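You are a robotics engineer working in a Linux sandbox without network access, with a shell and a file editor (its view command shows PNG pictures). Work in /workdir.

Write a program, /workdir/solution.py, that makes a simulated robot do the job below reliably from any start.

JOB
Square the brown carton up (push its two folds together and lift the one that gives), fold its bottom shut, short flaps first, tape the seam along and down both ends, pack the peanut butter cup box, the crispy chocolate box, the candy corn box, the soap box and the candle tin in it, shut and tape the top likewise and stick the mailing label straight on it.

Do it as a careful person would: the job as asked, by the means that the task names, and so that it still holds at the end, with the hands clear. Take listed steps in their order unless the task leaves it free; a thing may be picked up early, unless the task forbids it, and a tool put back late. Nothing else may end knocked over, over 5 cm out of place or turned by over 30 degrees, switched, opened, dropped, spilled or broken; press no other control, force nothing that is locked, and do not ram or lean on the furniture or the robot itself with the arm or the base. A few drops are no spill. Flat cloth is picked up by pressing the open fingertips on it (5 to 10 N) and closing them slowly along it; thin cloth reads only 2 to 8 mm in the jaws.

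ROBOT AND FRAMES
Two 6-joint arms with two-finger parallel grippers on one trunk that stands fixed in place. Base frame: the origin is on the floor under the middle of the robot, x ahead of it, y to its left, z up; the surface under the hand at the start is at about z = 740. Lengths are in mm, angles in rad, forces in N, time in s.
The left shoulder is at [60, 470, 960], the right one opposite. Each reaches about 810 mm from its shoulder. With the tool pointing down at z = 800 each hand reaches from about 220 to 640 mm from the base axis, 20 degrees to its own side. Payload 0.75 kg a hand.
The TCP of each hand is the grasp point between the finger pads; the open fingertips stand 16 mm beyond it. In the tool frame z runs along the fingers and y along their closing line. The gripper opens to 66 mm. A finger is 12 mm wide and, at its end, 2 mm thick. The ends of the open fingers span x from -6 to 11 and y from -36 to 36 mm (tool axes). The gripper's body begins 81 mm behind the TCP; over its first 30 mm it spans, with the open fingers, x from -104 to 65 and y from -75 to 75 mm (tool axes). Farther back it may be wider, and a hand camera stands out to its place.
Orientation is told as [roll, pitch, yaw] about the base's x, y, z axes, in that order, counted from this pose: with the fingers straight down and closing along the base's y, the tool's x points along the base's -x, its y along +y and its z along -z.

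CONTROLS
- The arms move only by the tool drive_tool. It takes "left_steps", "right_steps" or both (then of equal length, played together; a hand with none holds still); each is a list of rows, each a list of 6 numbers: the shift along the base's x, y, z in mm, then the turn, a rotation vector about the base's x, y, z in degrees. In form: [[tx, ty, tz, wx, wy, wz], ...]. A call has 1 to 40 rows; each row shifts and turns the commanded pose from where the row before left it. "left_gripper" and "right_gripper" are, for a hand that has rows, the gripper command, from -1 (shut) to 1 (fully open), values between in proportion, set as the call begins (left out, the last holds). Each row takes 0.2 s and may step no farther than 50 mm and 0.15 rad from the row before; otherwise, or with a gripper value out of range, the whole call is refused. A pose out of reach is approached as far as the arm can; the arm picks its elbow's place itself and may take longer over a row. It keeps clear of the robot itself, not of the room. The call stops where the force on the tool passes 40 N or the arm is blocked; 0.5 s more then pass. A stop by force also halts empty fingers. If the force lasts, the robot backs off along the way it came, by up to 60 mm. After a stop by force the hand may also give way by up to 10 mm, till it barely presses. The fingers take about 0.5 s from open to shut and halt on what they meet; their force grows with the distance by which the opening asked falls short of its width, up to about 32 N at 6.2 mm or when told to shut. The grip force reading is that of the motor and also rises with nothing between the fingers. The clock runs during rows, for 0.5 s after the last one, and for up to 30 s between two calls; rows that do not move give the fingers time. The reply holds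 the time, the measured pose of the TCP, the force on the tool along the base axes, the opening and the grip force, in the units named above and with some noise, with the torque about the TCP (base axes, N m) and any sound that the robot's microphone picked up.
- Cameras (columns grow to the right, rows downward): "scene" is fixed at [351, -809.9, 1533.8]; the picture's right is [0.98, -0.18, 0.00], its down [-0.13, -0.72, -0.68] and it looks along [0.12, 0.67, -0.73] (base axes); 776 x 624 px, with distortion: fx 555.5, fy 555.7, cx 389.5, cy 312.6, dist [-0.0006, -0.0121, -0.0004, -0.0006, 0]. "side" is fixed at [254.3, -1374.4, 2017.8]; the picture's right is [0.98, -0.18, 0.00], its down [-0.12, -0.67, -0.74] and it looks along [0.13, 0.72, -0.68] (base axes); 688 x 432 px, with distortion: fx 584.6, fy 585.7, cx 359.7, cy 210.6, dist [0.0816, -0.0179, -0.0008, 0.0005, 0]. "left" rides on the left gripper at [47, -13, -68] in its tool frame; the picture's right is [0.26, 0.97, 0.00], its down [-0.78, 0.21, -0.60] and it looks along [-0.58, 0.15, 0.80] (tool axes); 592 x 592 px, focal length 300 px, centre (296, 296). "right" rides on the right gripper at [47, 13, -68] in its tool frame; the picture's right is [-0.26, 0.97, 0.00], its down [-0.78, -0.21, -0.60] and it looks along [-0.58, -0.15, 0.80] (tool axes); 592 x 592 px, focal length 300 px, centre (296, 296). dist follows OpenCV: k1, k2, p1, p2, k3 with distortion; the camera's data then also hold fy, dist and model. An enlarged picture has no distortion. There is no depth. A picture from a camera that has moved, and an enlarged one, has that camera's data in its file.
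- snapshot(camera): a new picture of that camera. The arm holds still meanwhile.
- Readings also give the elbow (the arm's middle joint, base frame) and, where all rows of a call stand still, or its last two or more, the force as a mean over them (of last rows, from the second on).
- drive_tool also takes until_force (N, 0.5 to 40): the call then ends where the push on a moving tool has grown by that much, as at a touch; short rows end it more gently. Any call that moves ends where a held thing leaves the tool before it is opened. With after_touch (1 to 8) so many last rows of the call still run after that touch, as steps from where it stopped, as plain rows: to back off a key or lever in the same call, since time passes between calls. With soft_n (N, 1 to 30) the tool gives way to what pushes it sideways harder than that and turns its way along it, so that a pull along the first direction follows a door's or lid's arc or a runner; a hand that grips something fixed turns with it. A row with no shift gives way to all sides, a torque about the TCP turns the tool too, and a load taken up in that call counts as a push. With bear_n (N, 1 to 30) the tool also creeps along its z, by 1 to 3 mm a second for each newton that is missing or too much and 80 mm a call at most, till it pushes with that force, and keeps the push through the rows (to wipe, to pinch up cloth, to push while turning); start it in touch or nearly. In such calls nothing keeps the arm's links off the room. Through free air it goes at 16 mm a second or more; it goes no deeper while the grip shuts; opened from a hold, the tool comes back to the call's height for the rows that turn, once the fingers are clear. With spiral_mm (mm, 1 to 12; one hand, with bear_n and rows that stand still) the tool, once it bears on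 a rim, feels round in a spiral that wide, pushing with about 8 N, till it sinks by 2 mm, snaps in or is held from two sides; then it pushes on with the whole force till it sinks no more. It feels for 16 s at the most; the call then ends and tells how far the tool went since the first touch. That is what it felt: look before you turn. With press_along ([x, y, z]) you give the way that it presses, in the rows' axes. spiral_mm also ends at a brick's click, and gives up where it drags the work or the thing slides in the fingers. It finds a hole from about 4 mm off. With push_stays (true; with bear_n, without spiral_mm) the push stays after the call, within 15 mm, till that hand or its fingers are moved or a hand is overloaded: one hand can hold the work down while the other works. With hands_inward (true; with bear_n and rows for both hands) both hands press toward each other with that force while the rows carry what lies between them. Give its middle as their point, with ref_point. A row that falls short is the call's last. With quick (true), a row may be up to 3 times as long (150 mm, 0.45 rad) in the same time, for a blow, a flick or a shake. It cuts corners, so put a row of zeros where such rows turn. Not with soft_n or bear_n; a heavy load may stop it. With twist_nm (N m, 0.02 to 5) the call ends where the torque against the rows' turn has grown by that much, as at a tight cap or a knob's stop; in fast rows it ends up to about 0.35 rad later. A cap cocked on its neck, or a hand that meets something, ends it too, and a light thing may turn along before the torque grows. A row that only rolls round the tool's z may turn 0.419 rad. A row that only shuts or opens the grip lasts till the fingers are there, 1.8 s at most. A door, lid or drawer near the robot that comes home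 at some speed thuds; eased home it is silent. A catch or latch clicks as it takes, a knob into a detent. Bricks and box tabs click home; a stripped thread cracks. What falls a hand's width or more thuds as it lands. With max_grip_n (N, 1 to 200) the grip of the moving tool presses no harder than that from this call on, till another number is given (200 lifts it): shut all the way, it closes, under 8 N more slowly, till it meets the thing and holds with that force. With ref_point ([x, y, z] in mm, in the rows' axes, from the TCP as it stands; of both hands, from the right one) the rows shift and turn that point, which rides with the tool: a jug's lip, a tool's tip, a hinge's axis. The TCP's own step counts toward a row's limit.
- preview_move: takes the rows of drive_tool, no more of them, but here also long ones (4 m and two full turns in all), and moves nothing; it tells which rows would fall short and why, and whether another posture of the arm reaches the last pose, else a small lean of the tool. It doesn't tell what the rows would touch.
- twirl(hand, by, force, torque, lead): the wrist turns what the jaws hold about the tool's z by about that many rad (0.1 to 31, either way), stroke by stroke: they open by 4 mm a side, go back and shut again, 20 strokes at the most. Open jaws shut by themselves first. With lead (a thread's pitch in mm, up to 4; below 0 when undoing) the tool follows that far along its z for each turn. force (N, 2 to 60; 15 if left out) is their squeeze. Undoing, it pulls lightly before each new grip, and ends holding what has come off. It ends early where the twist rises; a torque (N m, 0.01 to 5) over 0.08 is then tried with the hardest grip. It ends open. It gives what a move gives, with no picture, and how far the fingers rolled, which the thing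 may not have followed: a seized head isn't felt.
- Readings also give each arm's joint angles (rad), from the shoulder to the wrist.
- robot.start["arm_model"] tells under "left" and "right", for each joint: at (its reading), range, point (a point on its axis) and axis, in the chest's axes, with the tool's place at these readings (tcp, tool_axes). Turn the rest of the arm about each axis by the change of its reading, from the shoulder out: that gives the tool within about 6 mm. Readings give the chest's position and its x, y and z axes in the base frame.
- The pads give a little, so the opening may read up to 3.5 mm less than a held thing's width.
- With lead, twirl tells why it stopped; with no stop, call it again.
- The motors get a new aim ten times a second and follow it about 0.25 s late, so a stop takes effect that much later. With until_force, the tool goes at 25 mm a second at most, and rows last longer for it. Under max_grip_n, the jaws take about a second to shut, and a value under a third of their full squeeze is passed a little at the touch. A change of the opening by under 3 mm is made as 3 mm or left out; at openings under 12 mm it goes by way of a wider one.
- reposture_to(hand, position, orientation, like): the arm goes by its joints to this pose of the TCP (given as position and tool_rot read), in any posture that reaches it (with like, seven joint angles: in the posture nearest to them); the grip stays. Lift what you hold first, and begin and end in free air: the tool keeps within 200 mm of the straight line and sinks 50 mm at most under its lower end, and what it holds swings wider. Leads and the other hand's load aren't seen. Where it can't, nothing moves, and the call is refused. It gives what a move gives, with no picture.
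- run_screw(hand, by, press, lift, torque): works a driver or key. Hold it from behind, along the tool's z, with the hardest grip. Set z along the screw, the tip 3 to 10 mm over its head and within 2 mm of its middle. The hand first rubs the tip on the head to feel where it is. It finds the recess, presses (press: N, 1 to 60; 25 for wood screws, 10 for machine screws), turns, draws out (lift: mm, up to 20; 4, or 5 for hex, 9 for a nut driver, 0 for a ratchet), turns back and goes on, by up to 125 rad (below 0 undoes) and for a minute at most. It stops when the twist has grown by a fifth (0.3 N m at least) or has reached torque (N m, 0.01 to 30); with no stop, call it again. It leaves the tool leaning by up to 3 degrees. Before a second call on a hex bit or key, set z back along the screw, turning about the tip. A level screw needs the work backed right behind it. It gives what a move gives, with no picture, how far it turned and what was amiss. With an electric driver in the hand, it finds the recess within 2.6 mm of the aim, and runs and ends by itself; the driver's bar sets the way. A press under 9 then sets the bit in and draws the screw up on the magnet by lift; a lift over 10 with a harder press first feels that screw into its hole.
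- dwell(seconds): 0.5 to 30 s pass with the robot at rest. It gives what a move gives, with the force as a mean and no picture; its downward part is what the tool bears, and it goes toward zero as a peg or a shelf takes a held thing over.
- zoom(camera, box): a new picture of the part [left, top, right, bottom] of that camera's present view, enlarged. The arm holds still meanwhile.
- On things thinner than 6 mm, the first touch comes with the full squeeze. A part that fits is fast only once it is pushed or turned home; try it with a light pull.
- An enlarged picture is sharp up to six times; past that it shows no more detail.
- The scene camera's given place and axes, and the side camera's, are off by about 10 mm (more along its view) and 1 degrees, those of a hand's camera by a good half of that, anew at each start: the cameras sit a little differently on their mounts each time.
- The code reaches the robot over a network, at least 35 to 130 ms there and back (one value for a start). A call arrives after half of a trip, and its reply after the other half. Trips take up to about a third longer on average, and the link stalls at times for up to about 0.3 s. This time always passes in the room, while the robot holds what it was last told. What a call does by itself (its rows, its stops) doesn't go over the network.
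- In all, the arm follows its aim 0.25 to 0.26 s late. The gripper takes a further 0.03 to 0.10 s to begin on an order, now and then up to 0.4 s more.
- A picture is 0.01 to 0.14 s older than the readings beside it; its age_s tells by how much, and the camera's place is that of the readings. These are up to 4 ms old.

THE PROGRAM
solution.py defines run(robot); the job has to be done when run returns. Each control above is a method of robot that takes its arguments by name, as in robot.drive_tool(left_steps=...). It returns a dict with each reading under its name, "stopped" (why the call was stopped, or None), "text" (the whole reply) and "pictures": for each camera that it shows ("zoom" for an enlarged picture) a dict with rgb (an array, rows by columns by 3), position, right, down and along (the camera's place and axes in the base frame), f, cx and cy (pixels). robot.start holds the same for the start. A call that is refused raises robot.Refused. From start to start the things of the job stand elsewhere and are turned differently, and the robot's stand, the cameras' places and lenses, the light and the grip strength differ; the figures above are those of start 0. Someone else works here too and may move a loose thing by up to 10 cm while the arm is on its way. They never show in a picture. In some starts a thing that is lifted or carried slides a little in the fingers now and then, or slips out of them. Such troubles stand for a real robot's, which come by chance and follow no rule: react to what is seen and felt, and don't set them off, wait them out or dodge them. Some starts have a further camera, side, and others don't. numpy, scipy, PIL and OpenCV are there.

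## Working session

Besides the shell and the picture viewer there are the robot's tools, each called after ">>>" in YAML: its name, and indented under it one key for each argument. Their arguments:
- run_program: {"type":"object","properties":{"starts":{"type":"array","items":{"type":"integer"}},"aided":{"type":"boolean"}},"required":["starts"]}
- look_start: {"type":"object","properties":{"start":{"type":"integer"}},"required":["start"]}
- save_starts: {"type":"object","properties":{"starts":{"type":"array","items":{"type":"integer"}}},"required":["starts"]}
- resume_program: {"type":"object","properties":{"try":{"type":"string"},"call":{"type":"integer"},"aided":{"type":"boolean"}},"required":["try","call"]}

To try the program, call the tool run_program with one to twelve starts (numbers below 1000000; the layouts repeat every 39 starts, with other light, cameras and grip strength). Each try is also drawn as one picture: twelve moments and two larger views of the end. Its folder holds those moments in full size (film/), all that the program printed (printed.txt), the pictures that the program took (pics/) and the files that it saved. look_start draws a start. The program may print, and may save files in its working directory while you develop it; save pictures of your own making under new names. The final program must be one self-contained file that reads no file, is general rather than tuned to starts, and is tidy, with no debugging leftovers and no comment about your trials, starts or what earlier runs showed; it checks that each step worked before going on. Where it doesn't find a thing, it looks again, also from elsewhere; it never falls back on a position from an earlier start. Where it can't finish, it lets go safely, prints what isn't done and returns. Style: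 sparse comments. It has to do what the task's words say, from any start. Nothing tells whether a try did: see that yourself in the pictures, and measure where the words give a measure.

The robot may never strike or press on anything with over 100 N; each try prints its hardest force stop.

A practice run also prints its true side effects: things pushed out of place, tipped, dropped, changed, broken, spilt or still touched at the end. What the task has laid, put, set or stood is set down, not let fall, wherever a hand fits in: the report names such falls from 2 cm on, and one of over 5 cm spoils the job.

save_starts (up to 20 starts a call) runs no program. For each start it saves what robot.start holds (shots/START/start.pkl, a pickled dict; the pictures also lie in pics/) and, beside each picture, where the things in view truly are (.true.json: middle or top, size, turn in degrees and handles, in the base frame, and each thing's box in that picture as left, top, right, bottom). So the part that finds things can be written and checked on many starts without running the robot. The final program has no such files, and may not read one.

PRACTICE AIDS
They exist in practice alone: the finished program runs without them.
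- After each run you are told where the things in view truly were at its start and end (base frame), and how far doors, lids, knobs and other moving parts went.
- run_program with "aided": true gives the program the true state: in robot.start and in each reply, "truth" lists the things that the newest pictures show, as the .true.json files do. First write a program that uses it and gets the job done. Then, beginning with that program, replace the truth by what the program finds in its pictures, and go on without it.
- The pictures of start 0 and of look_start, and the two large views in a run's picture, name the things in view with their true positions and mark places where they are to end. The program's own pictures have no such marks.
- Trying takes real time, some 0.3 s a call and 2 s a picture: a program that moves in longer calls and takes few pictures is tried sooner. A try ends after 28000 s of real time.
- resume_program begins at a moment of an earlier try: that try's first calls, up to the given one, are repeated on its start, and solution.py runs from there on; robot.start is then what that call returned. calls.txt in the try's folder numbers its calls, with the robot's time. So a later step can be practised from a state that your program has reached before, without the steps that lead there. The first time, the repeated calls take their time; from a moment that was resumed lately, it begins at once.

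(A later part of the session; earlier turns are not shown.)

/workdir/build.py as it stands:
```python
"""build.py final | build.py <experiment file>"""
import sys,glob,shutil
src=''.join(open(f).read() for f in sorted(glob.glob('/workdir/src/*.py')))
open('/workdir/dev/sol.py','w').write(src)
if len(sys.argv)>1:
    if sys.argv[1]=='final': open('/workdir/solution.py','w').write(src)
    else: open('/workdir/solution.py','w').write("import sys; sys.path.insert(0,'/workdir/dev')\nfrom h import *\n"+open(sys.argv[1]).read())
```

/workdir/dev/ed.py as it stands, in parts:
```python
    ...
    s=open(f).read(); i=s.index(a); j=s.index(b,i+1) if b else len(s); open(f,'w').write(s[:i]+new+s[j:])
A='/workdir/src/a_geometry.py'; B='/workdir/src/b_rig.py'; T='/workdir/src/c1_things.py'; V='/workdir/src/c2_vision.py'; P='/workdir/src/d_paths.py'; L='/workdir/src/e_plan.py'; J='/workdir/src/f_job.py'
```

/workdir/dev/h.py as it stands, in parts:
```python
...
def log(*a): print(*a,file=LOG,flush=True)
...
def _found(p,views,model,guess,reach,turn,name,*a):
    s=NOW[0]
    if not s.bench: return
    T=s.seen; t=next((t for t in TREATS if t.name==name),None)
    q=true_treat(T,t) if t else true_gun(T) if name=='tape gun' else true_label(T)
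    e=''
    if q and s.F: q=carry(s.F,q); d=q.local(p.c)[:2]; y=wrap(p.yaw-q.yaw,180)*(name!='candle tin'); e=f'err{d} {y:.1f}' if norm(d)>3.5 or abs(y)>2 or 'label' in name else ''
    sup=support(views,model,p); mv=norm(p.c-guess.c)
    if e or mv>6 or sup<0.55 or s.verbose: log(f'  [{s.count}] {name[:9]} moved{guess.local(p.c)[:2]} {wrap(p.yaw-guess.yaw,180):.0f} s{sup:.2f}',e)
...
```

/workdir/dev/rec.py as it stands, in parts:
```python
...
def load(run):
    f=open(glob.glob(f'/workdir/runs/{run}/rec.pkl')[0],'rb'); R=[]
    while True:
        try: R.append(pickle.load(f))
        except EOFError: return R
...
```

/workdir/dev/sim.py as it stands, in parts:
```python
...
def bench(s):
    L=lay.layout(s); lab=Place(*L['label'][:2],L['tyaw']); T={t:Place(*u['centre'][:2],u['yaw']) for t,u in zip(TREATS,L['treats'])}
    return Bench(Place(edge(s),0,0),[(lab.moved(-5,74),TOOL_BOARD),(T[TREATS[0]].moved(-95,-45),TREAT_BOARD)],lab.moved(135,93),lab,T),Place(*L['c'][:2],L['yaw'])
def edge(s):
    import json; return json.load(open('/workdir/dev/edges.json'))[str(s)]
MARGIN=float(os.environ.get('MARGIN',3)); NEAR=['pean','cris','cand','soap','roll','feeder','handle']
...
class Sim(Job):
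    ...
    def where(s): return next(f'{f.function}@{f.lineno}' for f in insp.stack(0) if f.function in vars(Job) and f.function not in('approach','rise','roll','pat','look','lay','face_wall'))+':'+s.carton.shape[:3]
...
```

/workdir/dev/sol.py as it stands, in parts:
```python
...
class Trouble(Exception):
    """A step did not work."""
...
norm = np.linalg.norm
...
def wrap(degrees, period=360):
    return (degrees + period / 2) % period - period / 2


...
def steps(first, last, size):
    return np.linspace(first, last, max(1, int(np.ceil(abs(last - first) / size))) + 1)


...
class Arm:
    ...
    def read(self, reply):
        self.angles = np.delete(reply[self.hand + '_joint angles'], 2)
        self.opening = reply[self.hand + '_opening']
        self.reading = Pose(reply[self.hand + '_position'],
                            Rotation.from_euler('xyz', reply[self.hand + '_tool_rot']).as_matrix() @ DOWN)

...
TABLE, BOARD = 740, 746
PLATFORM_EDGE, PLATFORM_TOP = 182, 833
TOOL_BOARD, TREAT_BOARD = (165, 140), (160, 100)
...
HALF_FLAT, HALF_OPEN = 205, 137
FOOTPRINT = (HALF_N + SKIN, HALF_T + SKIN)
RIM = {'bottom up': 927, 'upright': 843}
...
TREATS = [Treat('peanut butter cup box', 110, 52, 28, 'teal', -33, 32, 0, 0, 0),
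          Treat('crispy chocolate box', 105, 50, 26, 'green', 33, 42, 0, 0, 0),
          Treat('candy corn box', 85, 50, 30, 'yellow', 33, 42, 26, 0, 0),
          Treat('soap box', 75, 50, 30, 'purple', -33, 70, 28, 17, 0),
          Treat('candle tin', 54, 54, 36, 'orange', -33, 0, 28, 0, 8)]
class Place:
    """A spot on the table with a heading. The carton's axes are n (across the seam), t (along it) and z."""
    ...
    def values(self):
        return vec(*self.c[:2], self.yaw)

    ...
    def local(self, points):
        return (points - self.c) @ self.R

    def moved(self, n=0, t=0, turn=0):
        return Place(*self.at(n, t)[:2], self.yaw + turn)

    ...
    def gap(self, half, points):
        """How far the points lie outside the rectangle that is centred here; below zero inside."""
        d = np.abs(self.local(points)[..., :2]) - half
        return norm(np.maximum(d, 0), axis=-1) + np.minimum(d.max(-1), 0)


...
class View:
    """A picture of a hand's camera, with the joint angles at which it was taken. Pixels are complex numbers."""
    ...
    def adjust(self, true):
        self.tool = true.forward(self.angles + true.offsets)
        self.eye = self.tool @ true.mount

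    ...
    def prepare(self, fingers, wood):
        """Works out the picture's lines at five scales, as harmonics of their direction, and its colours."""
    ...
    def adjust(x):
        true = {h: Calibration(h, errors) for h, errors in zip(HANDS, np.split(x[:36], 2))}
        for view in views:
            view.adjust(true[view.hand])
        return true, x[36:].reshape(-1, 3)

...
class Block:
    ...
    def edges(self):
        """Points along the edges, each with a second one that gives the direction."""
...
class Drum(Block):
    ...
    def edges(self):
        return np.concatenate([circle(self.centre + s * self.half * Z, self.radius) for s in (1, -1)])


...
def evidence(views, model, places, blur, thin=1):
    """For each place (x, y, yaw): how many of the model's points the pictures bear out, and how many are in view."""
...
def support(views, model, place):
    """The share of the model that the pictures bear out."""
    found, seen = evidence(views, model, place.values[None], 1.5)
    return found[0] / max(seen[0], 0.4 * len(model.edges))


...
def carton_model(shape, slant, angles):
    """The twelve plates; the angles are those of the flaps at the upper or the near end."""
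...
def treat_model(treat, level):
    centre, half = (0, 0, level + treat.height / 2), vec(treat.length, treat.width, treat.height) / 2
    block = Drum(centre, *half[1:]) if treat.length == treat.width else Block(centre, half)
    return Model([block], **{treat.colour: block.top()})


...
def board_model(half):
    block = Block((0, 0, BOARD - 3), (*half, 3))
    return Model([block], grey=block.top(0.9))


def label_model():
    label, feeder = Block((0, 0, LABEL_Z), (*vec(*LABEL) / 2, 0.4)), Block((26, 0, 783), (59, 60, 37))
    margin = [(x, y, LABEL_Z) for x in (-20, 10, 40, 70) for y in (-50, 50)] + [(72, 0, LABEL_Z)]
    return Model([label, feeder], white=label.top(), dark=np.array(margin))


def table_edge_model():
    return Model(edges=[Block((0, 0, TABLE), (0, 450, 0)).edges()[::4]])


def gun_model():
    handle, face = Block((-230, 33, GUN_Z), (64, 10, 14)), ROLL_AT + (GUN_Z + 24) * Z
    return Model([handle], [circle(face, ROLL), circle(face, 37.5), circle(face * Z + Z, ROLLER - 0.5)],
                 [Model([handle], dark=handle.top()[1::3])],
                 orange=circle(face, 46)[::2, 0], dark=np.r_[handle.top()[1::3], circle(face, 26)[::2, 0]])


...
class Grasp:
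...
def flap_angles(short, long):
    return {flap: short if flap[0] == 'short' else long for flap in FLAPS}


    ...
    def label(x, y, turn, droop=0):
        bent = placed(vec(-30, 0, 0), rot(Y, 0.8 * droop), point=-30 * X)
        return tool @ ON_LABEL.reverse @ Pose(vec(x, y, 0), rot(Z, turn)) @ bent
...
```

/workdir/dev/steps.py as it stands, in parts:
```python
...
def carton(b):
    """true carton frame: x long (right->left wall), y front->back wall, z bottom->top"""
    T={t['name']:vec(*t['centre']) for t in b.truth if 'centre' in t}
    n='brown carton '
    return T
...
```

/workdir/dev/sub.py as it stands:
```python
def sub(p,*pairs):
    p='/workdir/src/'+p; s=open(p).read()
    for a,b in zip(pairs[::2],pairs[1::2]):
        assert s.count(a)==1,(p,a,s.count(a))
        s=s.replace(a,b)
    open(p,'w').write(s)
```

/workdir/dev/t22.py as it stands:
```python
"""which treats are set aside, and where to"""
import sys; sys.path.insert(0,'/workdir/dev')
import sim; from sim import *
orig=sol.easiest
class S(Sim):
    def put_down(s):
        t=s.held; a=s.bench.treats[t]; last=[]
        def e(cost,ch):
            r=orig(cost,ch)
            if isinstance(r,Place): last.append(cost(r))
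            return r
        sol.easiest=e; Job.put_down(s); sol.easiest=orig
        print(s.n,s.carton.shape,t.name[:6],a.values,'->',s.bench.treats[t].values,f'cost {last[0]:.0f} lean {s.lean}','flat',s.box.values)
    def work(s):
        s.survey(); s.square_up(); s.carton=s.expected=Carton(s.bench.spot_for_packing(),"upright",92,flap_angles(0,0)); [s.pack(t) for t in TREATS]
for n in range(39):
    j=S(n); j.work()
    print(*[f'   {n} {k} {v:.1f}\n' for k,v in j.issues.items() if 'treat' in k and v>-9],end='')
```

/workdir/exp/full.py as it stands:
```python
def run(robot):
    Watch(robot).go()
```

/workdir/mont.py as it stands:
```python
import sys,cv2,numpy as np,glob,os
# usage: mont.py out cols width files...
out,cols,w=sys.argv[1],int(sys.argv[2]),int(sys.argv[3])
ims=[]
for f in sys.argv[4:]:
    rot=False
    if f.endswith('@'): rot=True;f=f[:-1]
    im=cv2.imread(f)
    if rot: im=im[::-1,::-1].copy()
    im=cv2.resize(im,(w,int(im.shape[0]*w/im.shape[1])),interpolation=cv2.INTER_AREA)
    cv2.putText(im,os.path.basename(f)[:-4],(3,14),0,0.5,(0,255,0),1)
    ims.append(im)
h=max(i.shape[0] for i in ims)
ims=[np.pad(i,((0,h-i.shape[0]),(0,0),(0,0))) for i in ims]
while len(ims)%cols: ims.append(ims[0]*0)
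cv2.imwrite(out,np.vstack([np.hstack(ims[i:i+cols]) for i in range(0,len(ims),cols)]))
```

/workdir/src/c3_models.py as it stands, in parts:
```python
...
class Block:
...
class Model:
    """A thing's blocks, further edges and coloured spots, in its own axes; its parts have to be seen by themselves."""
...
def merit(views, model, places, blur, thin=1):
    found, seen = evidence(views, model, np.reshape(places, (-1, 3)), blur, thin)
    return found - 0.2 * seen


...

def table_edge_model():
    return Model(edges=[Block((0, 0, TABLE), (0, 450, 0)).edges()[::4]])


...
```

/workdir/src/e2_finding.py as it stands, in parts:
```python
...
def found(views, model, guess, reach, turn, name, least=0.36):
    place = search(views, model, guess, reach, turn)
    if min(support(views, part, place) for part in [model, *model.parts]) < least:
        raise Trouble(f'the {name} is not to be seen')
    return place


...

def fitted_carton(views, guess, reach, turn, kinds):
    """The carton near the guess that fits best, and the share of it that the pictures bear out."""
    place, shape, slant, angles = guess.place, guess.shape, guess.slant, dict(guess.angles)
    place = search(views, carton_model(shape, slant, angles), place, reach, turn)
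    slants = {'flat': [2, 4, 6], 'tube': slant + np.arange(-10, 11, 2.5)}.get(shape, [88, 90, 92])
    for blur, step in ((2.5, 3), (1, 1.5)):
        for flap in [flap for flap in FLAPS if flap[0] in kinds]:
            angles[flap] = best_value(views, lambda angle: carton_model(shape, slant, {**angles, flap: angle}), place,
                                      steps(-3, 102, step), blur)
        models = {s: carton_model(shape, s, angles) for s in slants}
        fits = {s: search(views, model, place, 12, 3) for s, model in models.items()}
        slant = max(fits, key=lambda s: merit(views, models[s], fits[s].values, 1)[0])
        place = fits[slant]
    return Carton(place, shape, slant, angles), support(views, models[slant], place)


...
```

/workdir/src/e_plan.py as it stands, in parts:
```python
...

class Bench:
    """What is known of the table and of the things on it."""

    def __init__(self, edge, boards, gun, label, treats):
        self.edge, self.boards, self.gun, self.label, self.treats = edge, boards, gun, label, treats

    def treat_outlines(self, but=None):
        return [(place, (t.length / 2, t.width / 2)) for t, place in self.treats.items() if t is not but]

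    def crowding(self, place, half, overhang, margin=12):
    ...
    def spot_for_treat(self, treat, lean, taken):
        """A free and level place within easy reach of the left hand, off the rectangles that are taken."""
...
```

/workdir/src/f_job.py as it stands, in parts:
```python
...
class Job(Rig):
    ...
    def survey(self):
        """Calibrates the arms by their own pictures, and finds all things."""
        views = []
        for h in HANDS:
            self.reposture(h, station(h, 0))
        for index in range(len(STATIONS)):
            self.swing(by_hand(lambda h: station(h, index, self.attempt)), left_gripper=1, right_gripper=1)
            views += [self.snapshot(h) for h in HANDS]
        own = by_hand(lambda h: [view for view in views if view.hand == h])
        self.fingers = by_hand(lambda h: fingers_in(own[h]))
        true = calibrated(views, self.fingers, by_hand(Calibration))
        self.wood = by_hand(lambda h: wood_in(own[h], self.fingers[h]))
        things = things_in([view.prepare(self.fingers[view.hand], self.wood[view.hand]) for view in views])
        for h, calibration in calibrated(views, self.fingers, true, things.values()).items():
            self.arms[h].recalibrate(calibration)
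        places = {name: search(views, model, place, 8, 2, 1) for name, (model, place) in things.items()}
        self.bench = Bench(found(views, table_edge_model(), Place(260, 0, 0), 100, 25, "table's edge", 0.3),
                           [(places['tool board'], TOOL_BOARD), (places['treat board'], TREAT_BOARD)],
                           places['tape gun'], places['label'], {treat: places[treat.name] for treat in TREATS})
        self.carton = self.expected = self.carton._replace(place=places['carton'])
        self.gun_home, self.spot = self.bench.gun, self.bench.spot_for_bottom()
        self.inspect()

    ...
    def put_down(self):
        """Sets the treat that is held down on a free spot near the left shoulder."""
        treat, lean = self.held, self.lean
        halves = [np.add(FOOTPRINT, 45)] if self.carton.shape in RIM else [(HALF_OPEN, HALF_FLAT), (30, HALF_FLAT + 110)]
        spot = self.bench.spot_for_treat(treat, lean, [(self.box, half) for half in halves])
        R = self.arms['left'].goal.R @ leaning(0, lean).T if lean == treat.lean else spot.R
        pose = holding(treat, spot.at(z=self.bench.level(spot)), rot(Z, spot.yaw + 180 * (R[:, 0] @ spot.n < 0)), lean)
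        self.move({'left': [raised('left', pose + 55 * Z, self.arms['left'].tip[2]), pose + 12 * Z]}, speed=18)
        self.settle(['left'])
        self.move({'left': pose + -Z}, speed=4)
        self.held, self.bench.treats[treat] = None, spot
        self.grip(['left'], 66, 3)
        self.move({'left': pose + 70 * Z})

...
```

```bash
cd /workdir && cat > /tmp/e6.py <<'E'
from sub import sub
sub('f_job.py', """        halves = [np.add(FOOTPRINT, 45)] if self.carton.shape in RIM else [(HALF_OPEN, HALF_FLAT), (30, HALF_FLAT + 110)]
        spot = self.bench.spot_for_treat(treat, lean, [(self.box, half) for half in halves])
""", """        spot = self.bench.spot_for_treat(treat, lean, room_needed(self.carton))
""")
sub('e_plan.py', """class Bench:
""", """def room_needed(carton):
    \"\"\"The rectangles that the carton and the hands at it take up.\"\"\"
    if carton.shape in RIM:
        return [(carton.place, np.add(FOOTPRINT, 45))]
    return [(carton.place.moved(45), (HALF_OPEN + 45, HALF_FLAT)), (carton.place, (30, HALF_FLAT + 110))]


class Bench:
""")
E
./py /tmp/e6.py && python3 build.py && sed -i 's/^for n in range(39):/for n in [int(a) for a in sys.argv[1:]] or range(39):/' dev/t22.py && time MARGIN=14 ./py dev/t22.py 2 4 7 9 10 19 29 18 2>&1 | cut -c1-100
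```

```text
2 flat candle [413. 219.   6.] -> [540.  230.  103.4] cost -1 lean 8 flat [385.4 -54.6   6.1]
4 flat peanut [398. 327. 178.] -> [405.  335.  158.6] cost 14 lean 0 flat [347.4  39.4  11.4]
7 flat crispy [406. 281. -77.] -> [600. 305. 113.] cost -4 lean 0 flat [387.2 -29.    8.8]
9 flat peanut [ 446.  312. -161.] -> [ 405.  500. -175.] cost -1 lean 0 flat [395.2  -3.1   8.3]
10 flat candle [423. 278. -29.] -> [555. 260. 157.] cost -2 lean 8 flat [391.  -46.4   2.3]
19 flat peanut [ 479.  332. -173.] -> [330.  440.  123.7] cost -1 lean 0 flat [392.5  37.5   5.3]
19 upright candle [694. 413.  97.] -> [615.  410.  148.8] cost -18 lean 21 flat [370.3  18.3   2.1]
29 flat candle [407. 305. -74.] -> [315.  365.  132.6] cost -0 lean 8 flat [382.7 -12.    8.6]
29 upright crispy [632. 328.  18.] -> [615.  350.  142.8] cost -2 lean 13 flat [370.3  18.3   2.1]
18 upright candy  [658. 284. 174.] -> [600.  290.  136.6] cost -1 lean 21 flat [370.3  18.3   2.1]
18 upright soap b [658. 377. 177.] -> [600.  380.  145.5] cost -4 lean 17 flat [370.3  18.3   2.1]
18 upright candle [749. 335.  87.] -> [615.  350.  142.8] cost -4 lean 41 flat [370.3  18.3   2.1]
   18 square_up@1470:fla l hits treat -7.5
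real	0m36.554s
user	0m35.703s
sys	0m0.196s
```

```bash
cd /workdir && python3 - <<'E'
p='dev/h.py'; s=open(p).read()
s=s.replace("    if not s.bench: return\n","    if not s.bench:\n        sup=min(support(views,m,p) for m in [model,*model.parts])\n        if sup<(a[0] if a else .36)+.12: log(f'  weak {name} s{sup:.2f}')\n        return\n",1)
open(p,'w').write(s)
E
cat dev/vw.py | head -40; grep -n "table_edge_model" dev/*.py | grep -v sol.py | head -3; R=runs/115_start164/pics; python3 mont.py v/a.png 5 320 $(ls $R/0[0-2]*_{left,right}.png | grep -v 000_ | sort | head -14)
```

```text
import sys,pickle,glob; sys.path.insert(0,'/workdir/dev')
from sol import *
import sol
from truth import *
np.set_printoptions(precision=1, suppress=True, linewidth=220)
class U(pickle.Unpickler):
    def find_class(s,m,n):
        return getattr(sol,n) if m in('sol','h','__main__') or m.startswith('solution') else super().find_class(m,n)
import os,time
def load(f):
    d=U(open(f,'rb')).load(); V=[]
    for u in d['views']:
        v=View.__new__(View); v.__dict__.update(u); v.rgb=cv2.imdecode(u['rgb'],1); V.append(v)
        if not isinstance(v.middle,complex): v.middle=complex(*v.middle); v.eye=Pose(v.C,v.R)
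    d['views']=V; d['file']=f; return d
def pt(p,k): return tuple(np.int32(np.clip(((vec(p.real,p.imag)+.5)*k-.5)*16,-3e5,3e5)))
def grid(ims,cols,f='/workdir/v/a.png'):
    ims=ims+[ims[0]*0]*(-len(ims)%cols); cv2.imwrite(f,np.vstack([np.hstack(ims[i:i+cols]) for i in range(0,len(ims),cols)])[:,:,::-1])
def overlay(v,items,k=1,col=(0,255,0)):
    img=cv2.resize(v.rgb,None,fx=k,fy=k,interpolation=cv2.INTER_CUBIC if k>1 else cv2.INTER_AREA)
    for m,pl in items:
        E=m.seen_edges(pl.local(v.eye.p)); a=pl.world(E[:,0]); d=(E[:,1]-E[:,0]); d=d/norm(d,axis=1)[:,None]; b=pl.world(E[:,0]+3*d)
        ok=((a-v.eye.p)@v.eye.R)[:,2]>20
        for p,q in zip(v.project(a[ok]),v.project(b[ok])):
            if abs(p)<2000: cv2.line(img,pt(p,k),pt(q,k),col,1,cv2.LINE_AA,4)
    return img
def rigid(A,B):
    """Place-like transform taking A (n,2) to B"""
    a,b=A@(1,1j),B@(1,1j); r=((b-b.mean())*(a-a.mean()).conj()).sum(); r/=abs(r); t=b.mean()-r*a.mean()
    return Place(t.real,t.imag,np.degrees(np.angle(r)))
def carry(F,p): return Place(*F.world(p.c)[:2],p.yaw+F.yaw)
SURVEY={'082':'067','093':'067','097':'067','098':'067'}
def rundir(f):
    run=f.split('/')[-3]; return '/workdir/runs/'+SURVEY.get(run[:3],run[:3])+run[3:]
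def setup(f):
    """(calibrations, fingers, wood, frame) of the run, as written by dev/tsurvey.py"""
    e,fi,w,F=pickle.load(open(rundir(f)+'/setup.pkl','rb')); return {h:Calibration(h,e[h]) for h in HANDS},fi,w,Place(*F)
def ready(f):
    d=load(f); true,fi,w,F=setup(f); d['F']=F; d['true']=true
    for v in d['views']: v.adjust(true[v.hand]); v.prepare(fi[v.hand],w[v.hand])
```

View /workdir/v/a.png

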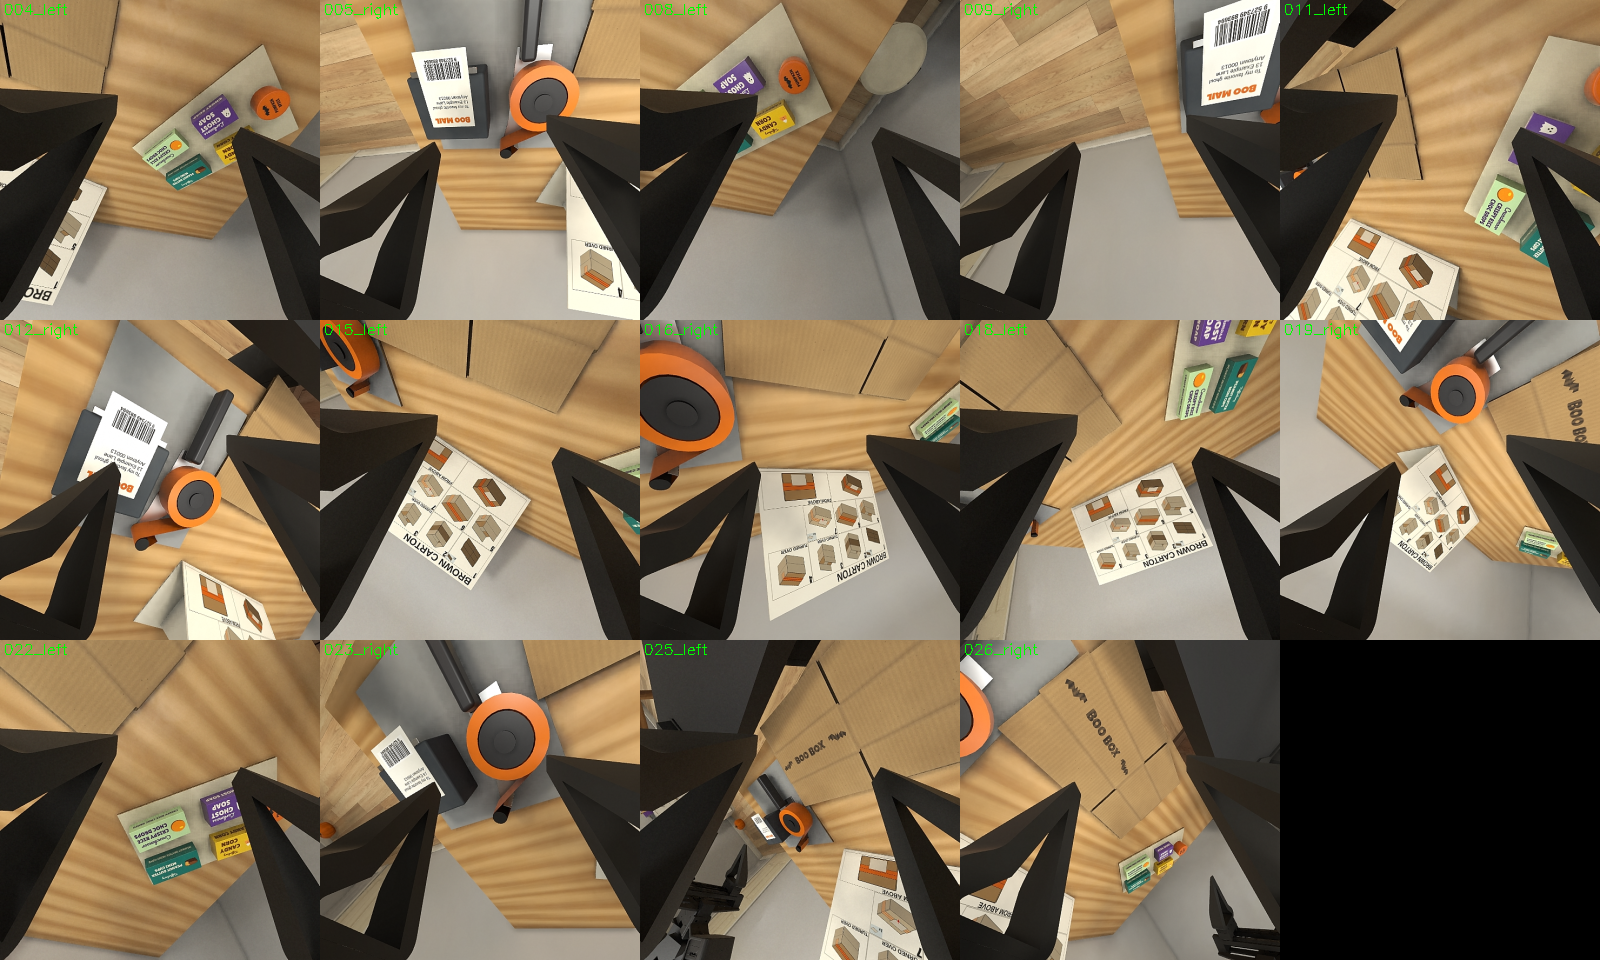

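```bash
cd /workdir && sed -n 40,80p dev/vw.py; ls runs/113_start135/vw | head -20 | tr '\n' ' '; ls runs/113_start135/st | sort -n | head -4 | tr '\n' ' '; grep -l "vw/" dev/t*.py | tr '\n' ' '
```

```text
    for v in d['views']: v.adjust(true[v.hand]); v.prepare(fi[v.hand],w[v.hand])
    return d
004 005 007 008 010 011 013 014 016 017 019 020 022 023 026 027 037 038 058 059 0 27 59 74 dev/t18.py dev/t9.py dev/tsurvey.py 
```

```bash
cd /workdir && cat > dev/sv.py <<'E'
"""survey views of a harness run, with its final calibration"""
import sys,os,glob,pickle; sys.path.insert(0,'/workdir/dev')
from sol import *
import sol
np.set_printoptions(precision=2, suppress=True, linewidth=220)
class U(pickle.Unpickler):
    def find_class(s,m,n): return getattr(sol,n) if m in('sol','h') else super().find_class(m,n)
def state(run,k=1):
    f=sorted(map(int,os.listdir(run+'/st')))[k]; return U(open(f'{run}/st/{f}','rb')).load()
def view(run,n,S):
    d=U(open(f'{run}/vw/{n}','rb')).load()[0]; v=View.__new__(View); v.__dict__.update(d)
    k=sorted(os.listdir(run+'/vw')).index(n); P=sorted(p for p in glob.glob(run+'/pics/*_*.png') if '/000_' not in p and 'zoom' not in p)
    assert P[k].endswith(v.hand+'.png')
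    v.rgb=cv2.imread(P[k])[:,:,::-1].copy(); v.adjust(S['arms'][v.hand].true); return v.prepare(S['fingers'][v.hand],S['wood'][v.hand])
def survey(run):
    S=state(run); return S,[view(run,n,S) for n in sorted(os.listdir(run+'/vw'))[:14]]
E
cat > dev/t23.py <<'E'
from sv import *
import json
E=json.load(open('/workdir/dev/edges.json'))
for run in sorted(glob.glob('/workdir/runs/1[01][0139]_*')):
    if int(run.split('/')[-1][:3])<109: continue
    try: S,V=survey(run)
    except Exception as e: print(run,repr(e)[:50]); continue
    L=int(run.split('start')[1])%39; m=table_edge_model(); e=S['bench'].edge
    P=np.array([(x,0,a) for x in np.arange(160,361,1.) for a in np.arange(-8,8.1,.5)]); far=abs(P[:,0]-e.c[0])>25
    f,s=evidence(V,m,P,1.5); M=f-.2*s; f0,s0=evidence(V,m,e.values[None],1.5); k=np.where(far,M,-1e9).argmax()
    print(f'L{L} x{e.c[0]:.0f}/{E[str(L)]:.0f} y{e.c[1]:.0f} a{e.yaw:.1f} sup{support(V,m,e):.2f} f{f0[0]:.0f} | other x{P[k,0]:.0f} sup{f[k]/s[k]:.2f} f{f[k]:.0f}')
E
./py dev/t23.py 2>&1 | sort -t'p' -k2 | head -40
```

```text
L19 x168/250 y-92 a-6.5 sup0.34 f82 | other x200 sup0.36 f100
L12 x160/200 y-55 a-0.5 sup0.45 f99 | other x206 sup0.71 f188
L8 x202/200 y-109 a-0.5 sup0.53 f145 | other x160 sup0.26 f53
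L27 x249/250 y10 a-0.2 sup0.58 f163 | other x160 sup0.19 f40
L1 x246/250 y-42 a0.3 sup0.59 f216 | other x281 sup0.21 f85
L10 x246/250 y37 a-0.1 sup0.59 f234 | other x193 sup0.14 f38
L38 x250/250 y-40 a-0.2 sup0.60 f219 | other x160 sup0.17 f43
L14 x250/250 y99 a0.8 sup0.60 f251 | other x160 sup0.23 f56
L0 x255/250 y-88 a-0.3 sup0.62 f196 | other x160 sup0.43 f81
L9 x256/300 y82 a0.2 sup0.63 f279 | other x161 sup0.39 f102
L3 x258/250 y106 a0.1 sup0.65 f215 | other x163 sup0.37 f73
L22 x204/200 y-10 a0.8 sup0.66 f161 | other x160 sup0.36 f71
L20 x249/250 y63 a-0.5 sup0.67 f234 | other x309 sup0.31 f146
L25 x245/250 y117 a0.0 sup0.68 f232 | other x160 sup0.14 f34
L15 x257/250 y31 a-0.2 sup0.69 f257 | other x162 sup0.41 f87
L18 x258/250 y24 a-0.2 sup0.69 f280 | other x160 sup0.42 f92
L2 x245/300 y87 a0.9 sup0.69 f307 | other x319 sup0.21 f115
L11 x254/250 y-51 a0.5 sup0.70 f206 | other x160 sup0.26 f44
L29 x248/250 y-34 a-0.4 sup0.70 f215 | other x302 sup0.20 f80
L24 x249/250 y125 a-0.3 sup0.70 f221 | other x298 sup0.19 f72
L13 x252/250 y-32 a-0.3 sup0.70 f262 | other x160 sup0.24 f53
L23 x247/250 y-65 a0.3 sup0.71 f222 | other x323 sup0.22 f98
L7 x255/250 y88 a-0.1 sup0.71 f240 | other x160 sup0.44 f82
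L33 x205/200 y47 a0.7 sup0.73 f192 | other x160 sup0.33 f71
L5 x206/200 y15 a0.1 sup0.73 f192 | other x162 sup0.42 f85
L30 x251/250 y100 a0.7 sup0.73 f277 | other x162 sup0.21 f47
L16 x250/250 y121 a0.2 sup0.74 f276 | other x304 sup0.20 f85
L21 x202/200 y59 a0.6 sup0.75 f191 | other x160 sup0.20 f39
L17 x200/200 y59 a-0.1 sup0.76 f201 | other x246 sup0.41 f136
L34 x198/250 y12 a-0.5 sup0.76 f231 | other x160 sup0.14 f30
L36 x207/200 y-8 a-0.1 sup0.77 f180 | other x252 sup0.41 f131
L31 x250/250 y32 a0.1 sup0.78 f275 | other x292 sup0.23 f90
L26 x199/200 y17 a0.5 sup0.79 f217 | other x260 sup0.20 f83
L6 x301/300 y79 a-0.5 sup0.79 f350 | other x344 sup0.22 f104
L32 x203/200 y-59 a0.5 sup0.80 f192 | other x279 sup0.19 f76
L35 x307/300 y132 a0.0 sup0.81 f344 | other x357 sup0.33 f151
L28 x194/200 y-0 a0.1 sup0.83 f215 | other x242 sup0.21 f73
L37 x201/200 y-77 a0.5 sup0.84 f205 | other x247 sup0.41 f124
```

```bash
cd /workdir && cat > /tmp/e7.py <<'E'
from sub import sub
sub('c3_models.py', """def table_edge_model():
    return Model(edges=[Block((0, 0, TABLE), (0, 450, 0)).edges()[::4]])
""", """def table_edge_model(x, flat):
    \"\"\"The stretches of an edge at that distance which the flat carton leaves uncovered.\"\"\"
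    line = np.split(Block((0, 0, TABLE), (0, 480, 0)).edges(), 4)[0]
    return Model(edges=[line[flat.gap((HALF_OPEN, HALF_FLAT), line[:, 0] + x * X) > 8]])
""")
sub('e2_finding.py', """def fitted_carton(""", """def table_edge_in(views, flat):
    def fit(x):
        model, places = table_edge_model(x, flat), np.array([(x, 0, yaw) for yaw in steps(-6, 6, 0.4)])
        merits = merit(views, model, places, 2)
        return merits.max(), model, Place(*places[merits.argmax()])
    _, model, place = max(map(fit, steps(PLATFORM_EDGE, 380, 2)), key=lambda result: result[0])
    if support(views, model, place) < 0.3:
        raise Trouble("the table's edge is not to be seen")
    return place


def fitted_carton(""")
sub('f_job.py', """Bench(found(views, table_edge_model(), Place(260, 0, 0), 100, 25, "table's edge", 0.3),""", """Bench(table_edge_in(views, places['carton']),""")
E
./py /tmp/e7.py && python3 build.py && cat > dev/t23.py <<'E'
from sv import *
import time
for run in sorted(glob.glob('/workdir/runs/1[01][0139]_*')):
    if int(run.split('/')[-1][:3])<109: continue
    try: S,V=survey(run)
    except Exception as e: continue
    L=int(run.split('start')[1])%39; e=S['bench'].edge; flat=S['carton'].place; t0=time.time()
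    p=table_edge_in(V,flat); dt=time.time()-t0; m=table_edge_model(p.c[0],flat); best=merit(V,m,p.values,2)[0]
    o=max((merit(V,table_edge_model(x,flat),np.array([(x,0,y) for y in steps(-6,6,.4)]),2).max(),x) for x in steps(182,380,2) if abs(x-p.c[0])>25)
    print(f'{support(V,m,p):.2f} L{L} x{p.c[0]:.0f}/{e.c[0]:.0f} a{p.yaw:.1f} m{best:.0f} | {o[1]:.0f} m{o[0]:.0f} {dt:.1f}s')
E
./py dev/t23.py 2>&1 | sort | paste - - | cut -c1-150
```

```text
0.55 L27 x248/249 a-0.4 m95 | 326 m-7 0.5s	0.55 L38 x250/250 a-0.4 m116 | 290 m-7 0.5s
0.57 L3 x258/258 a0.0 m148 | 330 m25 0.5s	0.58 L8 x202/202 a-0.4 m66 | 274 m25 0.4s
0.59 L0 x256/255 a-0.4 m150 | 344 m9 0.5s	0.60 L14 x250/250 a0.8 m141 | 330 m4 0.5s
0.60 L15 x256/257 a0.0 m149 | 292 m-1 0.5s	0.60 L24 x248/249 a-0.4 m136 | 296 m33 0.5s
0.61 L13 x252/252 a-0.4 m184 | 204 m-14 0.5s	0.61 L19 x200/168 a0.4 m50 | 228 m14 0.4s
0.62 L16 x250/250 a0.4 m168 | 296 m38 0.5s	0.62 L7 x254/255 a0.0 m166 | 292 m4 0.5s
0.64 L1 x246/246 a0.4 m145 | 280 m41 0.5s	0.64 L18 x258/258 a0.0 m189 | 296 m8 0.5s
0.64 L5 x206/206 a0.0 m119 | 264 m37 0.5s	0.64 L9 x256/256 a0.4 m176 | 294 m-12 0.5s
0.65 L10 x246/246 a0.0 m148 | 272 m22 0.5s	0.65 L26 x200/199 a0.4 m126 | 260 m11 0.5s
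0.66 L11 x254/254 a0.4 m159 | 296 m9 0.5s	0.66 L2 x246/245 a0.8 m218 | 316 m52 0.5s
0.66 L20 x248/249 a-0.4 m183 | 308 m89 0.5s	0.66 L23 x246/247 a0.4 m158 | 376 m40 0.5s
0.67 L25 x244/245 a0.0 m159 | 284 m40 0.5s	0.67 L29 x248/248 a-0.4 m165 | 296 m23 0.5s
0.69 L30 x252/251 a0.8 m214 | 298 m4 0.5s	0.69 L35 x308/307 a0.0 m252 | 354 m86 0.5s
0.70 L12 x206/160 a-0.4 m134 | 260 m8 0.5s	0.70 L17 x200/200 a0.0 m136 | 244 m37 0.5s
0.70 L36 x206/207 a0.0 m115 | 252 m84 0.5s	0.71 L33 x206/205 a0.8 m126 | 248 m27 0.5s
0.71 L6 x300/301 a-0.4 m258 | 354 m-10 0.5s	0.72 L22 x204/204 a0.8 m109 | 256 m21 0.4s
0.72 L32 x202/203 a0.4 m128 | 280 m6 0.5s	0.73 L21 x202/202 a0.8 m121 | 238 m3 0.5s
0.75 L31 x250/250 a0.0 m212 | 292 m18 0.5s	0.76 L34 x198/198 a-0.4 m169 | 262 m-1 0.5s
0.78 L28 x194/194 a0.0 m152 | 242 m38 0.4s	0.81 L37 x200/201 a0.4 m154 | 244 m41 0.5s
```

```bash
cd /workdir && cat > dev/t24.py <<'E'
from sv import *
R=collections.defaultdict(list)
for run in sorted(glob.glob('/workdir/runs/1[01][0139]_*')):
    if int(run.split('/')[-1][:3])<109: continue
    try: S,V=survey(run)
    except Exception as e: continue
    L=int(run.split('start')[1])%39; B=S['bench']; l=[v for v in V if v.hand=='left']; r=[v for v in V if v.hand=='right']
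    R['carton'].append((support(V,carton_model('flat',2,flap_angles(0,0)),S['carton'].place),L))
    for t,p in B.treats.items(): R[t.name].append((support(l,treat_model(t,BOARD),p),L))
    R['treat board'].append((support(l,board_model(TREAT_BOARD),B.boards[1][0]),L)); R['tool board'].append((support(r,board_model(TOOL_BOARD),B.boards[0][0]),L))
    g=gun_model(); R['gun'].append((support(r,g,B.gun),L)); R['handle'].append((support(r,g.parts[0],B.gun),L)); R['label'].append((support(r,label_model(),B.label),L))
    m=np.mean([p.c for p in B.treats.values()],0); tb=B.boards[1][0]
    R['-treat board off'].append((-norm(tb.c-m),L)); R['+treat board off'].append((norm(tb.c-m),L)); R['-tb yaw'].append((-abs(wrap(tb.yaw-B.treats[TREATS[0]].yaw,180)),L))
    R['-tool off'].append((-norm(B.label.local(B.boards[0][0].c)[:2]-(-5,74)),L)); R['-tool yaw'].append((-abs(B.label.yaw-B.boards[0][0].yaw),L))
for k,v in R.items(): print(f'{k:24}',' '.join(f'L{L}:{x:.2f}' for x,L in sorted(v)[:6]),f'med {np.median([x for x,_ in v]):.2f}')
E
./py dev/t24.py
```

```text
carton                   L11:0.34 L36:0.35 L3:0.36 L28:0.36 L24:0.37 L2:0.37 med 0.40
peanut butter cup box    L13:0.60 L1:0.60 L32:0.62 L11:0.64 L17:0.64 L26:0.66 med 0.71
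crispy chocolate box     L17:0.56 L11:0.57 L16:0.59 L13:0.59 L37:0.60 L36:0.60 med 0.63
candy corn box           L15:0.68 L21:0.68 L13:0.69 L1:0.70 L20:0.71 L3:0.71 med 0.75
soap box                 L33:0.66 L15:0.66 L13:0.67 L11:0.67 L12:0.68 L5:0.68 med 0.72
candle tin               L2:0.61 L11:0.63 L33:0.65 L16:0.66 L13:0.67 L24:0.68 med 0.74
treat board              L6:0.65 L17:0.65 L5:0.68 L0:0.68 L12:0.68 L37:0.69 med 0.73
tool board               L6:0.54 L8:0.56 L3:0.59 L36:0.59 L28:0.60 L34:0.62 med 0.68
gun                      L34:0.75 L28:0.76 L36:0.77 L35:0.77 L20:0.79 L26:0.79 med 0.84
handle                   L36:0.52 L28:0.53 L34:0.54 L5:0.54 L26:0.57 L17:0.64 med 0.68
label                    L2:0.57 L6:0.59 L23:0.62 L29:0.62 L9:0.63 L30:0.63 med 0.69
-treat board off         L3:-4.94 L15:-4.71 L36:-4.63 L30:-4.57 L18:-4.56 L1:-4.52 med -4.18
+treat board off         L8:3.68 L13:3.76 L6:3.81 L29:3.82 L12:3.85 L37:3.92 med 4.18
-tb yaw                  L12:-0.66 L0:-0.42 L28:-0.36 L6:-0.34 L13:-0.34 L1:-0.33 med -0.16
-tool off                L27:-0.92 L23:-0.76 L35:-0.65 L29:-0.64 L2:-0.63 L30:-0.60 med -0.38
-tool yaw                L20:-0.42 L16:-0.41 L15:-0.39 L25:-0.38 L22:-0.35 L7:-0.33 med -0.15
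```

```bash
cd /workdir && python3 build.py exp/full.py
```

```text
(no output)
```

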